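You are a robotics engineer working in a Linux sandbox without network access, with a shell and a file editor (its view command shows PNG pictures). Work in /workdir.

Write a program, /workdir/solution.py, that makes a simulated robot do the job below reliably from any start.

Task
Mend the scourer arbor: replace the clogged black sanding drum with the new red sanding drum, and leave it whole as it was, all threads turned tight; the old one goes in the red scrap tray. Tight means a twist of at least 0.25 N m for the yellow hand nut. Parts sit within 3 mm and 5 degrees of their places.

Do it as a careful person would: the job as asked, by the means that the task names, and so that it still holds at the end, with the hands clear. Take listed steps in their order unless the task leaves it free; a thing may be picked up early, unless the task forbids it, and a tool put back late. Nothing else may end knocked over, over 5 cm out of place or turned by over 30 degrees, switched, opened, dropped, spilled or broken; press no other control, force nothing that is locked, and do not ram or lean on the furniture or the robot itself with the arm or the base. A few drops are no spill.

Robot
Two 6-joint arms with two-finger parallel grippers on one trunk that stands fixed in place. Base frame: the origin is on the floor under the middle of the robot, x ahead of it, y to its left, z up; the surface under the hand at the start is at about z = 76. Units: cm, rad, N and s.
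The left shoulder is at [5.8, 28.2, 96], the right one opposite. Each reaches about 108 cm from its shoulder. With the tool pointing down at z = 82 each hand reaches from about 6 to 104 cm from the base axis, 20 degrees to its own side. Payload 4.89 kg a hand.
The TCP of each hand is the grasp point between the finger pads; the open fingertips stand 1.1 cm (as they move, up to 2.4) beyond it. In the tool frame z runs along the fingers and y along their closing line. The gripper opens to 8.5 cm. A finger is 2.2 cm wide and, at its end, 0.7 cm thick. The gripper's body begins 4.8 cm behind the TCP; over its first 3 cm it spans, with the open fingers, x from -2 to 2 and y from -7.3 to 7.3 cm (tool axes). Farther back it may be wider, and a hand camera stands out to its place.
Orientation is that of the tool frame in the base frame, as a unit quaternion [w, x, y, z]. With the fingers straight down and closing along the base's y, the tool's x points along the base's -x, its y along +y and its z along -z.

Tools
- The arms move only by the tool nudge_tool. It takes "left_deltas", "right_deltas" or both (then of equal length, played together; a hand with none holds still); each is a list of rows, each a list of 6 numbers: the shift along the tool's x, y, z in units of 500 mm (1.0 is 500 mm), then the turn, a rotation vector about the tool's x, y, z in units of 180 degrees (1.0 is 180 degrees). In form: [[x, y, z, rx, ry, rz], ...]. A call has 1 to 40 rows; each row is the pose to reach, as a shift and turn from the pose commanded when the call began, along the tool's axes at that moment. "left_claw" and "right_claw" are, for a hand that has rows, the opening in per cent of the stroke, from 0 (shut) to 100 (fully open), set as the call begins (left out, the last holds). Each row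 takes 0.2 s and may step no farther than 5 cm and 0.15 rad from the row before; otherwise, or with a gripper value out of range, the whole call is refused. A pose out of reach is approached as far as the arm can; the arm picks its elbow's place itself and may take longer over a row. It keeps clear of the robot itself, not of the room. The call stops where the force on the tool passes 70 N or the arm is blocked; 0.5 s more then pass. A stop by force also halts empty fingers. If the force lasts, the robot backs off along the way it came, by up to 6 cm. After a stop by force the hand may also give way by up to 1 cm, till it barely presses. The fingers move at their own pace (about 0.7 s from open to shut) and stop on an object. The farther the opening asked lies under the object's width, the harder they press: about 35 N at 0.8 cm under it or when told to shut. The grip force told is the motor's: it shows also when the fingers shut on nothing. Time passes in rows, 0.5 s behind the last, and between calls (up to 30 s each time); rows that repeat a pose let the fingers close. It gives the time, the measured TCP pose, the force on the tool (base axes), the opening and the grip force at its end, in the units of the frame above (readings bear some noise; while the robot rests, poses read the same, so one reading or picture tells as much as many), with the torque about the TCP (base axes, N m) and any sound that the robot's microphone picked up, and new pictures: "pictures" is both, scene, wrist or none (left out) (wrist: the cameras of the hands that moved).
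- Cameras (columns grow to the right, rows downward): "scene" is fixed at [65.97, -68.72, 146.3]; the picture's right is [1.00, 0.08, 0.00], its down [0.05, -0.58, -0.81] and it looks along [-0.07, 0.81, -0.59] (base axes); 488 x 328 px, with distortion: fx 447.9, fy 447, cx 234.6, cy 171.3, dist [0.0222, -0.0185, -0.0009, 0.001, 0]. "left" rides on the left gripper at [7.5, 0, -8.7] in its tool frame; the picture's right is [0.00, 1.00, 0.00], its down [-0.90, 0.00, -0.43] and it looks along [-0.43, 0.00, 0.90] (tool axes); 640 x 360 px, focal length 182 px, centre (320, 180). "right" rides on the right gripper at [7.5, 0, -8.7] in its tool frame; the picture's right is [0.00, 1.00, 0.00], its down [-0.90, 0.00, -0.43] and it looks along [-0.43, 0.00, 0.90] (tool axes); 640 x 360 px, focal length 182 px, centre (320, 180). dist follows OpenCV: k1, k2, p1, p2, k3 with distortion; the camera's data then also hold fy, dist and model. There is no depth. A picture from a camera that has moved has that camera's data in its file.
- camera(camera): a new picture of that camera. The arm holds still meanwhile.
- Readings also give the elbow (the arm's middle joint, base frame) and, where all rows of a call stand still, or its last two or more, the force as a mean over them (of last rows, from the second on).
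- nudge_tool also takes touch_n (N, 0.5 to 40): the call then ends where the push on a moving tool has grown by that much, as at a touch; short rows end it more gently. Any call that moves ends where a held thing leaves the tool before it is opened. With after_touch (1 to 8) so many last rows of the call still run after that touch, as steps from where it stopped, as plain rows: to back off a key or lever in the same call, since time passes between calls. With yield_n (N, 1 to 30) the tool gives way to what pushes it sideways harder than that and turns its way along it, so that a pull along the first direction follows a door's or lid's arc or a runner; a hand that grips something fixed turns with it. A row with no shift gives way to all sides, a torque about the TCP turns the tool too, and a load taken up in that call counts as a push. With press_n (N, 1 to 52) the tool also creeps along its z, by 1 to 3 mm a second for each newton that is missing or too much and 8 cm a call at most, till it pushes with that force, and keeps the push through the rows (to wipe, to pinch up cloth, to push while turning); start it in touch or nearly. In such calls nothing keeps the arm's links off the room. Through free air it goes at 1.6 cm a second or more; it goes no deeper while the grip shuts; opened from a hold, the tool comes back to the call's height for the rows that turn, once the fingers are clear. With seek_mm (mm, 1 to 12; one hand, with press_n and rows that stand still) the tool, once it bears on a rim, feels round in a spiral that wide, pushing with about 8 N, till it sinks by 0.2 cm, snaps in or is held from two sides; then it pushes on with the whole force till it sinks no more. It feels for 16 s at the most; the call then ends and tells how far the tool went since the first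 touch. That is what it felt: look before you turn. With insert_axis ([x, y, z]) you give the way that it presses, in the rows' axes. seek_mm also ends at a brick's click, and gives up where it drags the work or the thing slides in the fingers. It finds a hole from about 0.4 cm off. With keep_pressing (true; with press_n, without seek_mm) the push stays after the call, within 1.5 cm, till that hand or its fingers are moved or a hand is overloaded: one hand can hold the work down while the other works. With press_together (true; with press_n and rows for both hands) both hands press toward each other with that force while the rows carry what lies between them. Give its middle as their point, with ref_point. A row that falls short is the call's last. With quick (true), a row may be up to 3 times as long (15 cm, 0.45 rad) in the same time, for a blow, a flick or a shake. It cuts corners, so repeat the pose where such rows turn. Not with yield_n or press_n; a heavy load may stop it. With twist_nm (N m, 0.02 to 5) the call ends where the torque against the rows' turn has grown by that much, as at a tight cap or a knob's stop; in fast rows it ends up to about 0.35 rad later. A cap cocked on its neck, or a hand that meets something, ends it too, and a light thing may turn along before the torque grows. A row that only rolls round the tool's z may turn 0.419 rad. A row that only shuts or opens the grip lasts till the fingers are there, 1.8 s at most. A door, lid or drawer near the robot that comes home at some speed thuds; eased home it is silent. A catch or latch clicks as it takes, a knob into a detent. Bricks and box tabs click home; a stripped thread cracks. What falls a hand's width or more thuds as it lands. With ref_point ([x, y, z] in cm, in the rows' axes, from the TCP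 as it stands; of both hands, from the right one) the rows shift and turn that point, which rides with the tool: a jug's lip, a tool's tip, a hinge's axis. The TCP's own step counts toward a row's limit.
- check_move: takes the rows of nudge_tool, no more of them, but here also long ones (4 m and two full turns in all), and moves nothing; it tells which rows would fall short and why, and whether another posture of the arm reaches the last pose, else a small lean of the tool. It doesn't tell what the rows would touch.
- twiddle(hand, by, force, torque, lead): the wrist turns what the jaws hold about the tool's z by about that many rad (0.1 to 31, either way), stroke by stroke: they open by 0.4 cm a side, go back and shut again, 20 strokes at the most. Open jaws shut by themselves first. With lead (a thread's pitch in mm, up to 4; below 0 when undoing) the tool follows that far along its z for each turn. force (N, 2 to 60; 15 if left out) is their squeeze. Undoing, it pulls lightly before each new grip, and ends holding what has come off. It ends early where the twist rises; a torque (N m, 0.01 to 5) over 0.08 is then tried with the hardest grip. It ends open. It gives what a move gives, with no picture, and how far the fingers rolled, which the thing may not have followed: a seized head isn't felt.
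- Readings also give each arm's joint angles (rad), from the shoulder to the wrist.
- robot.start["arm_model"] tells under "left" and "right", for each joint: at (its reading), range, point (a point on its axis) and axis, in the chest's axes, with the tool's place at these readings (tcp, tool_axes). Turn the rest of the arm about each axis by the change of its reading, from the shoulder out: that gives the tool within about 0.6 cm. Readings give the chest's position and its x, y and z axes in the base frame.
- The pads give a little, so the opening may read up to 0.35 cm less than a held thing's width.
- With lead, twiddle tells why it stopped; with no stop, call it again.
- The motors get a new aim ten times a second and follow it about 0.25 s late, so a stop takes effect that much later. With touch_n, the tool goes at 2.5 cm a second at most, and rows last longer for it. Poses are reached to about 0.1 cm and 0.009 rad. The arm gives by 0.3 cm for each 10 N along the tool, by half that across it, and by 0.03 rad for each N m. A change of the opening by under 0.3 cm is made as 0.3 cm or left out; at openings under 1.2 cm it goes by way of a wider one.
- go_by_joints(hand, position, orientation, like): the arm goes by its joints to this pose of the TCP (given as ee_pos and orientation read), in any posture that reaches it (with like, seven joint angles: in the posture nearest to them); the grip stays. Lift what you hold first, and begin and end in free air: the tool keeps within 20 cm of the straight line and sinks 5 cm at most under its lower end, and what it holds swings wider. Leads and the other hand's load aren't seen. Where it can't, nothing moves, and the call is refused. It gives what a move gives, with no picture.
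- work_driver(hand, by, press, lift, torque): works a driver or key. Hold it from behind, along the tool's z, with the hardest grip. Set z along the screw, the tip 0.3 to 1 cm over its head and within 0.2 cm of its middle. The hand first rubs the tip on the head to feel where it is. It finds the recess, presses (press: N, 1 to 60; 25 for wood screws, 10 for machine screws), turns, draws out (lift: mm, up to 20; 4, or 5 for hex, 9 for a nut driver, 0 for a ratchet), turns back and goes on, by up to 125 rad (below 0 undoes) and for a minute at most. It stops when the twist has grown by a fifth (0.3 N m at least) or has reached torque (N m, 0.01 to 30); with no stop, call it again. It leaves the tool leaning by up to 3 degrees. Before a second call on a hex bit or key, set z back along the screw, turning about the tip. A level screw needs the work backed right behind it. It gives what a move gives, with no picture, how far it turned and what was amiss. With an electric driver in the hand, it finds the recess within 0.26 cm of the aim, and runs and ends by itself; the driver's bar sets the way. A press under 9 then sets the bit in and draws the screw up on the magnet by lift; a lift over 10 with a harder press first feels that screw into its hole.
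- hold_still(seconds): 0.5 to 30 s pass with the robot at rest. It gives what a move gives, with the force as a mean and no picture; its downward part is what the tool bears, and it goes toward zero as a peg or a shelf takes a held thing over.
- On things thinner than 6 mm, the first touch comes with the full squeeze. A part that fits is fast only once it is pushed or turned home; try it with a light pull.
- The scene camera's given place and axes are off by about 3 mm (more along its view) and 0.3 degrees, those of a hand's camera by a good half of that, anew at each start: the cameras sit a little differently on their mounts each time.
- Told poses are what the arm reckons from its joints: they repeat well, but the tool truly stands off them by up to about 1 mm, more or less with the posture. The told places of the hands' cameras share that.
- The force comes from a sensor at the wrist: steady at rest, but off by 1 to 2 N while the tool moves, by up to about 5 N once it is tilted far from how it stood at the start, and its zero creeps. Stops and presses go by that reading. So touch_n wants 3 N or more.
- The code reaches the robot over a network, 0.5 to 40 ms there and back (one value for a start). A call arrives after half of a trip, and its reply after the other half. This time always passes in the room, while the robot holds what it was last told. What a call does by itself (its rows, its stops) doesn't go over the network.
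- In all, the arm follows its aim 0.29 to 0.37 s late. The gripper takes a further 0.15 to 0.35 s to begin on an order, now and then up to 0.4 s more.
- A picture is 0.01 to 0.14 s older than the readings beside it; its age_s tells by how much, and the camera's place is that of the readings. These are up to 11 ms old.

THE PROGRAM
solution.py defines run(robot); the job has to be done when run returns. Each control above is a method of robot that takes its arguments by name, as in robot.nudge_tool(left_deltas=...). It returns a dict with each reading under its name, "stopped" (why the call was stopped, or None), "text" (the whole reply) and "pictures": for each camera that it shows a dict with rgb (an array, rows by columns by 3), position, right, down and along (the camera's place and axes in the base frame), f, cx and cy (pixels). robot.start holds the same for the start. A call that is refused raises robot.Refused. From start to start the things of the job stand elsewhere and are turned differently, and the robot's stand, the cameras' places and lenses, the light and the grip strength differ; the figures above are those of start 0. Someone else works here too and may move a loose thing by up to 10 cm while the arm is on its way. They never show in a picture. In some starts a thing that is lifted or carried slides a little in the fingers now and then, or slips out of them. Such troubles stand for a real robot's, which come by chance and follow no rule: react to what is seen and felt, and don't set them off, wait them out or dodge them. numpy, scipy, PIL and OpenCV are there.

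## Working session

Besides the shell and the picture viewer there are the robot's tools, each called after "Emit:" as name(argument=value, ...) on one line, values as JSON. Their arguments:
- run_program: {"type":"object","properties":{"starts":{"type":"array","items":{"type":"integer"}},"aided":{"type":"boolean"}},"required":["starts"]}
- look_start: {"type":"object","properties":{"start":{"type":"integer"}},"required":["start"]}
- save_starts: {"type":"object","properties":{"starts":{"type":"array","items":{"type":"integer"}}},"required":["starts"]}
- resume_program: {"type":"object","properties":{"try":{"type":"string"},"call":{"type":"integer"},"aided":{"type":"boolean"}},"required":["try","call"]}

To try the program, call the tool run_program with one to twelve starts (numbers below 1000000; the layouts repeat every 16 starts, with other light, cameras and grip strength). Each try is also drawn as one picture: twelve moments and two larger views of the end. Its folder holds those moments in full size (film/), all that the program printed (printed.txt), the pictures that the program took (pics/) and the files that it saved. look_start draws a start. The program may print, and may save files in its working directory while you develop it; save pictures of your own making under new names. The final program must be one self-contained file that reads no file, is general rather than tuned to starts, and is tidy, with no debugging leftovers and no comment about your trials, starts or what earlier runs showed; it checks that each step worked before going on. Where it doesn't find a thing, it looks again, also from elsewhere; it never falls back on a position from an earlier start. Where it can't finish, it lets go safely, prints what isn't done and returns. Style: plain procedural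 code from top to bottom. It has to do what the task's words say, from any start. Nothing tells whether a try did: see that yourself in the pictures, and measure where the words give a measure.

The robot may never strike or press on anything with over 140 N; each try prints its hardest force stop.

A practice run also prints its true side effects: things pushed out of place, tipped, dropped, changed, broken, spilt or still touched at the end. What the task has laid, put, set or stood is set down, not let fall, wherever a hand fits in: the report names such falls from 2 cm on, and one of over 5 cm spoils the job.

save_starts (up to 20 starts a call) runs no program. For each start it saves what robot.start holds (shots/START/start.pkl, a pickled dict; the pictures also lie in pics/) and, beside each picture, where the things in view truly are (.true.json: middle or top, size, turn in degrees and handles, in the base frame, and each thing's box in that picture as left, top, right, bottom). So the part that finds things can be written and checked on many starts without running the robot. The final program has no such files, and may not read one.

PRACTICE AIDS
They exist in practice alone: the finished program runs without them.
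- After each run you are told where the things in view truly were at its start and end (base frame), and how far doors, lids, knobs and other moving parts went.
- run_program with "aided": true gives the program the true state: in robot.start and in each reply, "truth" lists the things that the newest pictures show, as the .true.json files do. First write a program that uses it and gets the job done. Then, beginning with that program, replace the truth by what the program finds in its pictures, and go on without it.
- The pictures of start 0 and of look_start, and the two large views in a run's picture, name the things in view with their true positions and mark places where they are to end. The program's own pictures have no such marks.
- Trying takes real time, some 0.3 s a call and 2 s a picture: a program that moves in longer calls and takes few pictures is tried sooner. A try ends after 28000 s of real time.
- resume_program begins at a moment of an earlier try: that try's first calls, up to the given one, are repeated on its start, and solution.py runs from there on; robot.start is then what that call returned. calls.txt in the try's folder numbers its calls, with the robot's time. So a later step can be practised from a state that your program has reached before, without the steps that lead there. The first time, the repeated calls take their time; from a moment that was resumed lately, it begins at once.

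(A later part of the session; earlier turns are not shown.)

Emit:
run_program(starts=[108,109,110,111,112,113,114,115,116,117,118,119])

```text
start 108: the program ran to its end; ended at 1150 s after 388 calls; force stops 0; side effects: none; picture: runs/036_start108/film.png
truly, at the start (base frame, cm): new red sanding drum middle [65.8, -25.3, 77.5], turned 100.0 degrees; arbor spacer middle [71.0, 4.0, 83.2], turned -90.0 degrees; blue sanding drum middle [71.0, 4.0, 85.0], turned -90.0 degrees; felt bob middle [71.0, 4.0, 88.4], turned -90.0 degrees; arbor flange middle [71.0, 4.0, 89.9], turned -90.0 degrees; yellow hand nut middle [71.0, 4.0, 91.3], turned -90.0 degrees; clogged black sanding drum middle [71.0, 4.0, 81.1], turned -90.0 degrees; red scrap tray top [61.0, 29.0, 76.4], turned -90.0 degrees; red scrap tray middle [61.0, 29.0, 77.5], turned -90.0 degrees
truly, at the end (base frame, cm): new red sanding drum middle [71.0, 4.0, 81.1], turned 108.0 degrees; arbor spacer middle [71.0, 4.0, 83.2], turned -92.0 degrees; blue sanding drum middle [71.0, 4.0, 85.0], turned -93.0 degrees; felt bob middle [71.0, 4.0, 88.4], turned -76.0 degrees; arbor flange middle [71.0, 3.9, 89.9], turned -90.0 degrees; yellow hand nut middle [71.0, 4.0, 91.3], turned -75.0 degrees; clogged black sanding drum middle [60.7, 29.8, 77.9], turned -90.0 degrees; red scrap tray top [60.9, 29.0, 76.4], turned -90.0 degrees; low carton left flap middle [101.5, -6.5, 91.4], turned to 110.0 degrees (shut 0.0, open 150.0); low carton front flap middle [91.2, -21.0, 81.9], turned to -60.0 degrees (shut 0.0, open 150.0)
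truly, parts that move: low carton left flap turns from 0 (shut) to 150 (open) degrees: 110 at the start, 110 to 110 on the way, 110 at the end; low carton front flap turns from 0 (shut) to 150 (open) degrees: -60 at the start, -60 to -60 on the way, -60 at the end; low carton right flap turns from 0 (shut) to 150 (open) degrees: 176 at the start, 176 to 176 on the way, 176 at the end; low carton back flap turns from 0 (shut) to 150 (open) degrees: 125 at the start, 125 to 125 on the way, 125 at the end
The new drum: the fingers did not close on it. Looking again.
Done: the arbor is whole, its nut bears 0.62 N m, and the old drum is in the tray.

start 109: the program ran to its end; ended at 1179 s after 404 calls; force stops 0; side effects: none; picture: runs/036_start109/film.png
truly, at the start (base frame, cm): new red sanding drum middle [62.7, -26.1, 77.5], turned -79.0 degrees; blue sanding drum middle [56.0, -1.0, 85.0], turned -90.0 degrees; felt bob middle [56.0, -1.0, 88.4], turned -90.0 degrees; arbor flange middle [56.0, -1.0, 89.9], turned -90.0 degrees; yellow hand nut middle [56.0, -1.0, 91.3], turned -90.0 degrees; clogged black sanding drum middle [56.0, -1.0, 81.1], turned -90.0 degrees; red scrap tray top [46.0, 24.0, 76.4], turned -90.0 degrees; low carton front flap middle [76.2, -26.0, 81.9], turned to -60.0 degrees (shut 0.0, open 150.0); red scrap tray middle [46.0, 24.0, 77.5], turned -90.0 degrees; low carton left flap middle [86.5, -11.5, 91.4], turned to 110.0 degrees (shut 0.0, open 150.0)
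truly, at the end (base frame, cm): new red sanding drum middle [56.0, -1.0, 81.1], turned -78.0 degrees; blue sanding drum middle [56.0, -1.0, 85.0], turned -89.0 degrees; felt bob middle [56.0, -1.0, 88.4], turned -104.0 degrees; arbor flange middle [56.0, -1.0, 89.9], turned -95.0 degrees; yellow hand nut middle [56.0, -1.0, 91.3], turned -61.0 degrees; clogged black sanding drum middle [46.4, 24.1, 77.9], turned -91.0 degrees; red scrap tray top [46.1, 24.0, 76.4], turned -90.0 degrees; low carton left flap middle [86.5, -11.5, 91.4], turned to 110.0 degrees (shut 0.0, open 150.0); low carton front flap middle [76.2, -26.0, 81.9], turned to -60.0 degrees (shut 0.0, open 150.0)
truly, parts that move: low carton front flap turns from 0 (shut) to 150 (open) degrees: -60 at the start, -60 to -60 on the way, -60 at the end; low carton left flap turns from 0 (shut) to 150 (open) degrees: 110 at the start, 110 to 110 on the way, 110 at the end; low carton right flap turns from 0 (shut) to 150 (open) degrees: 176 at the start, 176 to 176 on the way, 176 at the end; low carton back flap turns from 0 (shut) to 150 (open) degrees: 125 at the start, 125 to 125 on the way, 125 at the end
The blue drum: it slipped out of the fingers. Looking again.
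The felt bob: it slipped out of the fingers. Looking again.
Done: the arbor is whole, its nut bears 0.49 N m, and the old drum is in the tray.

start 110: the program ran to its end; ended at 1120 s after 387 calls; force stops 0; side effects: none; picture: runs/036_start110/film.png
truly, at the start (base frame, cm): new red sanding drum middle [44.3, -17.0, 77.5], turned 145.0 degrees; blue sanding drum middle [46.0, -1.0, 85.0], turned -90.0 degrees; felt bob middle [46.0, -1.0, 88.4], turned -90.0 degrees; arbor flange middle [46.0, -1.0, 89.9], turned -90.0 degrees; yellow hand nut middle [46.0, -1.0, 91.3], turned -90.0 degrees; clogged black sanding drum middle [46.0, -1.0, 81.1], turned -90.0 degrees; red scrap tray top [36.0, 24.0, 76.4], turned -90.0 degrees; low carton left flap middle [76.5, -11.5, 91.4], turned to 110.0 degrees (shut 0.0, open 150.0); low carton front flap middle [66.2, -26.0, 81.9], turned to -60.0 degrees (shut 0.0, open 150.0); low carton middle [76.5, -26.0, 80.7], turned -90.0 degrees; arbor leaflet middle [74.7, 11.2, 89.3], turned -55.0 degrees; low carton right flap middle [76.5, -44.5, 86.2], turned to 176.0 degrees (shut 0.0, open 150.0); low carton back flap middle [92.0, -26.0, 89.4], turned to 125.0 degrees (shut 0.0, open 150.0)
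truly, at the end (base frame, cm): new red sanding drum middle [46.0, -1.0, 81.1], turned 144.0 degrees; blue sanding drum middle [46.0, -1.0, 85.0], turned -105.0 degrees; felt bob middle [46.0, -1.0, 88.4], turned -91.0 degrees; arbor flange middle [46.0, -1.0, 89.9], turned -91.0 degrees; yellow hand nut middle [46.0, -1.0, 91.3], turned -52.0 degrees; clogged black sanding drum middle [36.3, 24.5, 77.9], turned -90.0 degrees; red scrap tray top [36.1, 24.0, 76.4], turned -90.0 degrees; low carton left flap middle [76.5, -11.5, 91.4], turned to 110.0 degrees (shut 0.0, open 150.0); low carton front flap middle [66.2, -26.0, 81.9], turned to -60.0 degrees (shut 0.0, open 150.0)
truly, parts that move: low carton left flap turns from 0 (shut) to 150 (open) degrees: 110 at the start, 110 to 110 on the way, 110 at the end; low carton front flap turns from 0 (shut) to 150 (open) degrees: -60 at the start, -60 to -60 on the way, -60 at the end; low carton right flap turns from 0 (shut) to 150 (open) degrees: 176 at the start, 176 to 176 on the way, 176 at the end; low carton back flap turns from 0 (shut) to 150 (open) degrees: 125 at the start, 125 to 125 on the way, 125 at the end
Done: the arbor is whole, its nut bears 0.37 N m, and the old drum is in the tray.

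start 111: the program ran to its end; ended at 1024 s after 341 calls; force stops 0; side effects: none; picture: runs/036_start111/film.png
truly, at the start (base frame, cm): new red sanding drum middle [50.0, -13.5, 77.5], turned 140.0 degrees; arbor spacer middle [61.0, -1.0, 83.2], turned -90.0 degrees; blue sanding drum middle [61.0, -1.0, 85.0], turned -90.0 degrees; felt bob middle [61.0, -1.0, 88.4], turned -90.0 degrees; arbor flange middle [61.0, -1.0, 89.9], turned -90.0 degrees; yellow hand nut middle [61.0, -1.0, 91.3], turned -90.0 degrees; clogged black sanding drum middle [61.0, -1.0, 81.1], turned -90.0 degrees; red scrap tray top [51.0, 24.0, 76.4], turned -90.0 degrees; red scrap tray middle [51.0, 24.0, 77.5], turned -90.0 degrees; low carton front flap middle [81.2, -26.0, 81.9], turned to -60.0 degrees (shut 0.0, open 150.0)
truly, at the end (base frame, cm): new red sanding drum middle [61.0, -1.1, 81.1], turned 140.0 degrees; blue sanding drum middle [61.0, -1.1, 85.0], turned -90.0 degrees; felt bob middle [61.0, -1.0, 88.4], turned -86.0 degrees; arbor flange middle [61.0, -1.0, 89.9], turned -90.0 degrees; yellow hand nut middle [61.0, -1.0, 91.3], turned -48.0 degrees; clogged black sanding drum middle [51.2, 24.4, 77.9], turned -90.0 degrees; red scrap tray top [51.0, 24.0, 76.4], turned -90.0 degrees; low carton left flap middle [91.5, -11.5, 91.4], turned to 110.0 degrees (shut 0.0, open 150.0); low carton front flap middle [81.2, -26.0, 81.9], turned to -60.0 degrees (shut 0.0, open 150.0)
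truly, parts that move: low carton front flap turns from 0 (shut) to 150 (open) degrees: -60 at the start, -60 to -60 on the way, -60 at the end; low carton left flap turns from 0 (shut) to 150 (open) degrees: 110 at the start, 110 to 110 on the way, 110 at the end; low carton right flap turns from 0 (shut) to 150 (open) degrees: 176 at the start, 176 to 176 on the way, 176 at the end; low carton back flap turns from 0 (shut) to 150 (open) degrees: 125 at the start, 125 to 125 on the way, 125 at the end
Done: the arbor is whole, its nut bears 0.34 N m, and the old drum is in the tray.

start 112: the program ran to its end; ended at 1070 s after 343 calls; force stops 0; side effects: none; picture: runs/036_start112/film.png
truly, at the start (base frame, cm): new red sanding drum middle [57.1, -12.9, 77.5], turned 39.0 degrees; arbor spacer middle [61.0, -1.0, 83.2], turned -90.0 degrees; blue sanding drum middle [61.0, -1.0, 85.0], turned -90.0 degrees; felt bob middle [61.0, -1.0, 88.4], turned -90.0 degrees; arbor flange middle [61.0, -1.0, 89.9], turned -90.0 degrees; yellow hand nut middle [61.0, -1.0, 91.3], turned -90.0 degrees; clogged black sanding drum middle [61.0, -1.0, 81.1], turned -90.0 degrees; red scrap tray top [51.0, 24.0, 76.4], turned -90.0 degrees; red scrap tray middle [51.0, 24.0, 77.5], turned -90.0 degrees; low carton front flap middle [81.2, -26.0, 81.9], turned to -60.0 degrees (shut 0.0, open 150.0)
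truly, at the end (base frame, cm): new red sanding drum middle [61.0, -1.0, 81.1], turned 52.0 degrees; arbor spacer middle [61.0, -1.0, 83.2], turned -94.0 degrees; blue sanding drum middle [61.0, -1.0, 85.0], turned -96.0 degrees; felt bob middle [61.0, -1.0, 88.4], turned -90.0 degrees; arbor flange middle [61.0, -1.0, 89.9], turned -90.0 degrees; yellow hand nut middle [61.0, -1.0, 91.3], turned -48.0 degrees; clogged black sanding drum middle [51.3, 24.3, 77.9], turned -91.0 degrees; red scrap tray top [51.1, 24.0, 76.4], turned -90.0 degrees; low carton left flap middle [91.5, -11.5, 91.4], turned to 110.0 degrees (shut 0.0, open 150.0); low carton front flap middle [81.2, -26.0, 81.9], turned to -60.0 degrees (shut 0.0, open 150.0)
truly, parts that move: low carton front flap turns from 0 (shut) to 150 (open) degrees: -60 at the start, -60 to -60 on the way, -60 at the end; low carton left flap turns from 0 (shut) to 150 (open) degrees: 110 at the start, 110 to 110 on the way, 110 at the end; low carton right flap turns from 0 (shut) to 150 (open) degrees: 176 at the start, 176 to 176 on the way, 176 at the end; low carton back flap turns from 0 (shut) to 150 (open) degrees: 125 at the start, 125 to 125 on the way, 125 at the end
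Done: the arbor is whole, its nut bears 0.36 N m, and the old drum is in the tray.

start 113: the program ran to its end; ended at 1300 s after 454 calls; force stops 0; side effects: none; picture: runs/036_start113/film.png
truly, at the start (base frame, cm): new red sanding drum middle [64.6, -15.4, 77.5], turned 142.0 degrees; blue sanding drum middle [76.0, 4.0, 85.0], turned -90.0 degrees; felt bob middle [76.0, 4.0, 88.4], turned -90.0 degrees; arbor flange middle [76.0, 4.0, 89.9], turned -90.0 degrees; yellow hand nut middle [76.0, 4.0, 91.3], turned -90.0 degrees; clogged black sanding drum middle [76.0, 4.0, 81.1], turned -90.0 degrees; red scrap tray top [66.0, 29.0, 76.4], turned -90.0 degrees; red scrap tray middle [66.0, 29.0, 77.5], turned -90.0 degrees
truly, at the end (base frame, cm): new red sanding drum middle [76.0, 4.0, 81.1], turned 128.0 degrees; blue sanding drum middle [76.0, 4.0, 85.0], turned -121.0 degrees; felt bob middle [76.0, 4.0, 88.4], turned -90.0 degrees; arbor flange middle [76.0, 4.0, 89.9], turned -90.0 degrees; yellow hand nut middle [76.0, 4.0, 91.3], turned -75.0 degrees; clogged black sanding drum middle [66.0, 29.2, 77.9], turned -93.0 degrees; red scrap tray top [66.0, 29.0, 76.4], turned -90.0 degrees; low carton left flap middle [106.5, -6.5, 91.4], turned to 110.0 degrees (shut 0.0, open 150.0); low carton front flap middle [96.2, -21.0, 81.9], turned to -60.0 degrees (shut 0.0, open 150.0)
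truly, parts that move: low carton left flap turns from 0 (shut) to 150 (open) degrees: 110 at the start, 110 to 110 on the way, 110 at the end; low carton front flap turns from 0 (shut) to 150 (open) degrees: -60 at the start, -60 to -60 on the way, -60 at the end; low carton right flap turns from 0 (shut) to 150 (open) degrees: 176 at the start, 176 to 176 on the way, 176 at the end; low carton back flap turns from 0 (shut) to 150 (open) degrees: 125 at the start, 125 to 125 on the way, 125 at the end
The flange: it slipped out of the fingers. Looking again.
The new drum: it slipped out of the fingers. Looking again.
The flange: it slipped out of the fingers. Looking again.
Done: the arbor is whole, its nut bears 0.35 N m, and the old drum is in the tray.

start 114: the program ran to its end; ended at 1022 s after 334 calls; force stops 0; side effects: none; picture: runs/036_start114/film.png
truly, at the start (base frame, cm): new red sanding drum middle [72.1, -14.5, 77.5], turned -123.0 degrees; arbor spacer middle [66.0, -1.0, 83.2], turned -90.0 degrees; blue sanding drum middle [66.0, -1.0, 85.0], turned -90.0 degrees; felt bob middle [66.0, -1.0, 88.4], turned -90.0 degrees; arbor flange middle [66.0, -1.0, 89.9], turned -90.0 degrees; yellow hand nut middle [66.0, -1.0, 91.3], turned -90.0 degrees; clogged black sanding drum middle [66.0, -1.0, 81.1], turned -90.0 degrees; red scrap tray top [56.0, 24.0, 76.4], turned -90.0 degrees; red scrap tray middle [56.0, 24.0, 77.5], turned -90.0 degrees
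truly, at the end (base frame, cm): new red sanding drum middle [66.0, -1.0, 81.1], turned -124.0 degrees; arbor spacer middle [66.0, -1.0, 83.2], turned -94.0 degrees; blue sanding drum middle [66.0, -1.0, 85.0], turned -91.0 degrees; felt bob middle [66.0, -1.0, 88.4], turned -89.0 degrees; arbor flange middle [66.0, -1.0, 89.9], turned -90.0 degrees; yellow hand nut middle [66.0, -1.0, 91.3], turned -65.0 degrees; clogged black sanding drum middle [56.4, 24.4, 77.9], turned -92.0 degrees; red scrap tray top [56.1, 24.0, 76.4], turned -90.0 degrees; low carton left flap middle [96.5, -11.5, 91.4], turned to 110.0 degrees (shut 0.0, open 150.0); low carton front flap middle [86.2, -26.0, 81.9], turned to -60.0 degrees (shut 0.0, open 150.0)
truly, parts that move: low carton front flap turns from 0 (shut) to 150 (open) degrees: -60 at the start, -60 to -60 on the way, -60 at the end; low carton left flap turns from 0 (shut) to 150 (open) degrees: 110 at the start, 110 to 110 on the way, 110 at the end; low carton right flap turns from 0 (shut) to 150 (open) degrees: 176 at the start, 176 to 176 on the way, 176 at the end; low carton back flap turns from 0 (shut) to 150 (open) degrees: 125 at the start, 125 to 125 on the way, 125 at the end
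Done: the arbor is whole, its nut bears 0.39 N m, and the old drum is in the tray.

start 115: the program ran to its end; ended at 1090 s after 358 calls; force stops 0; side effects: none; picture: runs/036_start115/film.png
truly, at the start (base frame, cm): new red sanding drum middle [61.6, -23.6, 77.5], turned -95.0 degrees; blue sanding drum middle [56.0, -1.0, 85.0], turned -90.0 degrees; felt bob middle [56.0, -1.0, 88.4], turned -90.0 degrees; arbor flange middle [56.0, -1.0, 89.9], turned -90.0 degrees; yellow hand nut middle [56.0, -1.0, 91.3], turned -90.0 degrees; clogged black sanding drum middle [56.0, -1.0, 81.1], turned -90.0 degrees; red scrap tray top [46.0, 24.0, 76.4], turned -90.0 degrees; low carton front flap middle [76.2, -26.0, 81.9], turned to -60.0 degrees (shut 0.0, open 150.0); low carton right flap middle [86.5, -44.4, 86.2], turned to 176.0 degrees (shut 0.0, open 150.0); red scrap tray middle [46.0, 24.0, 77.5], turned -90.0 degrees; low carton left flap middle [86.5, -11.5, 91.4], turned to 110.0 degrees (shut 0.0, open 150.0); low carton middle [86.5, -26.0, 80.7], turned -90.0 degrees; tipped sole middle [49.8, -64.2, 86.7], turned -34.0 degrees; tipped sole middle [55.3, -68.0, 86.1], turned -75.0 degrees
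truly, at the end (base frame, cm): new red sanding drum middle [56.0, -1.0, 81.1], turned -106.0 degrees; blue sanding drum middle [56.0, -1.0, 85.0], turned -91.0 degrees; felt bob middle [56.0, -1.0, 88.4], turned -104.0 degrees; arbor flange middle [56.0, -1.0, 89.9], turned -90.0 degrees; yellow hand nut middle [56.0, -1.0, 91.3], turned -59.0 degrees; clogged black sanding drum middle [45.8, 24.6, 77.9], turned -90.0 degrees; red scrap tray top [45.9, 24.0, 76.4], turned -90.0 degrees; low carton left flap middle [86.5, -11.5, 91.4], turned to 110.0 degrees (shut 0.0, open 150.0); low carton front flap middle [76.2, -26.0, 81.9], turned to -60.0 degrees (shut 0.0, open 150.0)
truly, parts that move: low carton front flap turns from 0 (shut) to 150 (open) degrees: -60 at the start, -60 to -60 on the way, -60 at the end; low carton right flap turns from 0 (shut) to 150 (open) degrees: 176 at the start, 176 to 176 on the way, 176 at the end; low carton left flap turns from 0 (shut) to 150 (open) degrees: 110 at the start, 110 to 110 on the way, 110 at the end; low carton back flap turns from 0 (shut) to 150 (open) degrees: 125 at the start, 125 to 125 on the way, 125 at the end
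Done: the arbor is whole, its nut bears 0.44 N m, and the old drum is in the tray.

start 116: the program ran to its end; ended at 1149 s after 411 calls; force stops 0; side effects: none; picture: runs/036_start116/film.png
truly, at the start (base frame, cm): new red sanding drum middle [71.3, -18.3, 77.5], turned -179.0 degrees; arbor spacer middle [71.0, 4.0, 83.2], turned -90.0 degrees; blue sanding drum middle [71.0, 4.0, 85.0], turned -90.0 degrees; felt bob middle [71.0, 4.0, 88.4], turned -90.0 degrees; arbor flange middle [71.0, 4.0, 89.9], turned -90.0 degrees; yellow hand nut middle [71.0, 4.0, 91.3], turned -90.0 degrees; clogged black sanding drum middle [71.0, 4.0, 81.1], turned -90.0 degrees; red scrap tray top [61.0, 29.0, 76.4], turned -90.0 degrees; red scrap tray middle [61.0, 29.0, 77.5], turned -90.0 degrees
truly, at the end (base frame, cm): new red sanding drum middle [71.0, 4.0, 81.1], turned -178.0 degrees; arbor spacer middle [71.0, 4.0, 83.2], turned -171.0 degrees; blue sanding drum middle [71.0, 4.0, 85.0], turned -122.0 degrees; felt bob middle [71.0, 4.0, 88.4], turned -91.0 degrees; arbor flange middle [71.0, 4.0, 89.9], turned -90.0 degrees; yellow hand nut middle [71.0, 4.0, 91.3], turned -77.0 degrees; clogged black sanding drum middle [61.0, 29.2, 77.9], turned -90.0 degrees; red scrap tray top [61.0, 29.0, 76.4], turned -90.0 degrees; low carton left flap middle [101.5, -6.5, 91.4], turned to 110.0 degrees (shut 0.0, open 150.0); low carton front flap middle [91.2, -21.0, 81.9], turned to -60.0 degrees (shut 0.0, open 150.0)
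truly, parts that move: low carton left flap turns from 0 (shut) to 150 (open) degrees: 110 at the start, 110 to 110 on the way, 110 at the end; low carton front flap turns from 0 (shut) to 150 (open) degrees: -60 at the start, -60 to -60 on the way, -60 at the end; low carton right flap turns from 0 (shut) to 150 (open) degrees: 176 at the start, 176 to 176 on the way, 176 at the end; low carton back flap turns from 0 (shut) to 150 (open) degrees: 125 at the start, 125 to 125 on the way, 125 at the end
The lower spacer: the fingers did not close on it. Looking again.
Done: the arbor is whole, its nut bears 0.44 N m, and the old drum is in the tray.

start 117: the program ran to its end; ended at 1089 s after 375 calls; force stops 0; side effects: none; picture: runs/036_start117/film.png
truly, at the start (base frame, cm): new red sanding drum middle [80.0, -17.2, 77.5], turned -88.0 degrees; arbor spacer middle [76.0, -1.0, 83.2], turned -90.0 degrees; blue sanding drum middle [76.0, -1.0, 85.0], turned -90.0 degrees; felt bob middle [76.0, -1.0, 88.4], turned -90.0 degrees; arbor flange middle [76.0, -1.0, 89.9], turned -90.0 degrees; yellow hand nut middle [76.0, -1.0, 91.3], turned -90.0 degrees; clogged black sanding drum middle [76.0, -1.0, 81.1], turned -90.0 degrees; red scrap tray top [66.0, 24.0, 76.4], turned -90.0 degrees; red scrap tray middle [66.0, 24.0, 77.5], turned -90.0 degrees
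truly, at the end (base frame, cm): new red sanding drum middle [76.0, -1.0, 81.1], turned -75.0 degrees; arbor spacer middle [76.0, -1.1, 83.2], turned -97.0 degrees; blue sanding drum middle [76.0, -1.0, 85.0], turned -92.0 degrees; felt bob middle [76.0, -1.0, 88.4], turned -88.0 degrees; arbor flange middle [76.0, -1.0, 89.9], turned -91.0 degrees; yellow hand nut middle [76.0, -1.0, 91.3], turned -64.0 degrees; clogged black sanding drum middle [66.7, 24.4, 77.9], turned -92.0 degrees; red scrap tray top [66.3, 23.9, 76.4], turned -90.0 degrees; low carton left flap middle [106.5, -11.5, 91.4], turned to 110.0 degrees (shut 0.0, open 150.0); low carton front flap middle [96.2, -26.0, 81.9], turned to -60.0 degrees (shut 0.0, open 150.0)
truly, parts that move: low carton front flap turns from 0 (shut) to 150 (open) degrees: -60 at the start, -60 to -60 on the way, -60 at the end; low carton left flap turns from 0 (shut) to 150 (open) degrees: 110 at the start, 110 to 110 on the way, 110 at the end; low carton right flap turns from 0 (shut) to 150 (open) degrees: 176 at the start, 176 to 176 on the way, 176 at the end; low carton back flap turns from 0 (shut) to 150 (open) degrees: 125 at the start, 125 to 125 on the way, 125 at the end
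The new drum: it is not where it was seen. Looking again.
Done: the arbor is whole, its nut bears 0.43 N m, and the old drum is in the tray.

start 118: the program ran to its end; ended at 1082 s after 396 calls; force stops 0; side effects: none; picture: runs/036_start118/film.png
truly, at the start (base frame, cm): new red sanding drum middle [49.1, -15.0, 77.5], turned -171.0 degrees; arbor spacer middle [61.0, -1.0, 83.2], turned -90.0 degrees; blue sanding drum middle [61.0, -1.0, 85.0], turned -90.0 degrees; felt bob middle [61.0, -1.0, 88.4], turned -90.0 degrees; arbor flange middle [61.0, -1.0, 89.9], turned -90.0 degrees; yellow hand nut middle [61.0, -1.0, 91.3], turned -90.0 degrees; clogged black sanding drum middle [61.0, -1.0, 81.1], turned -90.0 degrees; red scrap tray top [51.0, 24.0, 76.4], turned -90.0 degrees; red scrap tray middle [51.0, 24.0, 77.5], turned -90.0 degrees; low carton front flap middle [81.2, -26.0, 81.9], turned to -60.0 degrees (shut 0.0, open 150.0); low carton right flap middle [91.5, -44.5, 86.2], turned to 176.0 degrees (shut 0.0, open 150.0); low carton left flap middle [91.5, -11.5, 91.4], turned to 110.0 degrees (shut 0.0, open 150.0); tipped sole middle [54.7, -64.2, 86.7], turned -34.0 degrees; low carton middle [91.5, -26.0, 80.7], turned -90.0 degrees; tipped sole middle [60.3, -68.0, 86.1], turned -75.0 degrees
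truly, at the end (base frame, cm): new red sanding drum middle [61.0, -1.0, 81.1], turned -171.0 degrees; arbor spacer middle [61.0, -1.0, 83.2], turned -45.0 degrees; blue sanding drum middle [61.0, -1.0, 85.0], turned -90.0 degrees; felt bob middle [61.0, -1.0, 88.4], turned -90.0 degrees; arbor flange middle [61.0, -1.1, 89.9], turned -90.0 degrees; yellow hand nut middle [61.0, -1.0, 91.3], turned -60.0 degrees; clogged black sanding drum middle [51.7, 24.0, 77.9], turned -91.0 degrees; red scrap tray top [51.3, 23.9, 76.4], turned -90.0 degrees; low carton left flap middle [91.5, -11.5, 91.4], turned to 110.0 degrees (shut 0.0, open 150.0); low carton front flap middle [81.2, -26.0, 81.9], turned to -60.0 degrees (shut 0.0, open 150.0)
truly, parts that move: low carton front flap turns from 0 (shut) to 150 (open) degrees: -60 at the start, -60 to -60 on the way, -60 at the end; low carton right flap turns from 0 (shut) to 150 (open) degrees: 176 at the start, 176 to 176 on the way, 176 at the end; low carton left flap turns from 0 (shut) to 150 (open) degrees: 110 at the start, 110 to 110 on the way, 110 at the end; low carton back flap turns from 0 (shut) to 150 (open) degrees: 125 at the start, 125 to 125 on the way, 125 at the end
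The lower spacer: the fingers did not close on it. Looking again.
Done: the arbor is whole, its nut bears 0.34 N m, and the old drum is in the tray.

start 119: the program ran to its end; ended at 1078 s after 340 calls; force stops 0; side effects: none; picture: runs/036_start119/film.png
truly, at the start (base frame, cm): new red sanding drum middle [47.8, -12.1, 77.5], turned -144.0 degrees; arbor spacer middle [61.0, 4.0, 83.2], turned -90.0 degrees; blue sanding drum middle [61.0, 4.0, 85.0], turned -90.0 degrees; felt bob middle [61.0, 4.0, 88.4], turned -90.0 degrees; arbor flange middle [61.0, 4.0, 89.9], turned -90.0 degrees; yellow hand nut middle [61.0, 4.0, 91.3], turned -90.0 degrees; clogged black sanding drum middle [61.0, 4.0, 81.1], turned -90.0 degrees; red scrap tray top [51.0, 29.0, 76.4], turned -90.0 degrees; red scrap tray middle [51.0, 29.0, 77.5], turned -90.0 degrees; arbor leaflet middle [91.8, 19.2, 89.3], turned -61.0 degrees; low carton front flap middle [81.2, -21.0, 81.9], turned to -60.0 degrees (shut 0.0, open 150.0); low carton left flap middle [91.5, -6.5, 91.4], turned to 110.0 degrees (shut 0.0, open 150.0)
truly, at the end (base frame, cm): new red sanding drum middle [61.0, 4.0, 81.1], turned -147.0 degrees; arbor spacer middle [61.0, 4.0, 83.2], turned -93.0 degrees; blue sanding drum middle [61.0, 4.0, 85.0], turned -94.0 degrees; felt bob middle [61.0, 4.0, 88.4], turned -92.0 degrees; arbor flange middle [61.0, 4.0, 89.9], turned -90.0 degrees; yellow hand nut middle [61.0, 4.0, 91.3], turned -77.0 degrees; clogged black sanding drum middle [50.9, 29.6, 77.9], turned -89.0 degrees; red scrap tray top [51.0, 29.0, 76.4], turned -90.0 degrees; low carton left flap middle [91.5, -6.5, 91.4], turned to 110.0 degrees (shut 0.0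, open 150.0); low carton front flap middle [81.2, -21.0, 81.9], turned to -60.0 degrees (shut 0.0, open 150.0)
truly, parts that move: low carton front flap turns from 0 (shut) to 150 (open) degrees: -60 at the start, -60 to -60 on the way, -60 at the end; low carton left flap turns from 0 (shut) to 150 (open) degrees: 110 at the start, 110 to 110 on the way, 110 at the end; low carton right flap turns from 0 (shut) to 150 (open) degrees: 176 at the start, 176 to 176 on the way, 176 at the end; low carton back flap turns from 0 (shut) to 150 (open) degrees: 125 at the start, 125 to 125 on the way, 125 at the end
Done: the arbor is whole, its nut bears 0.58 N m, and the old drum is in the tray.
```

```bash
cd /workdir && cmp dev/main.py solution.py && echo same && ls -d runs/036_* && ls runs/036_start113
```

```text
same
runs/036_start108
runs/036_start109
runs/036_start110
runs/036_start111
runs/036_start112
runs/036_start113
runs/036_start114
runs/036_start115
runs/036_start116
runs/036_start117
runs/036_start118
runs/036_start119
calls.txt
film
film.png
pics
printed.txt
solution.py
```

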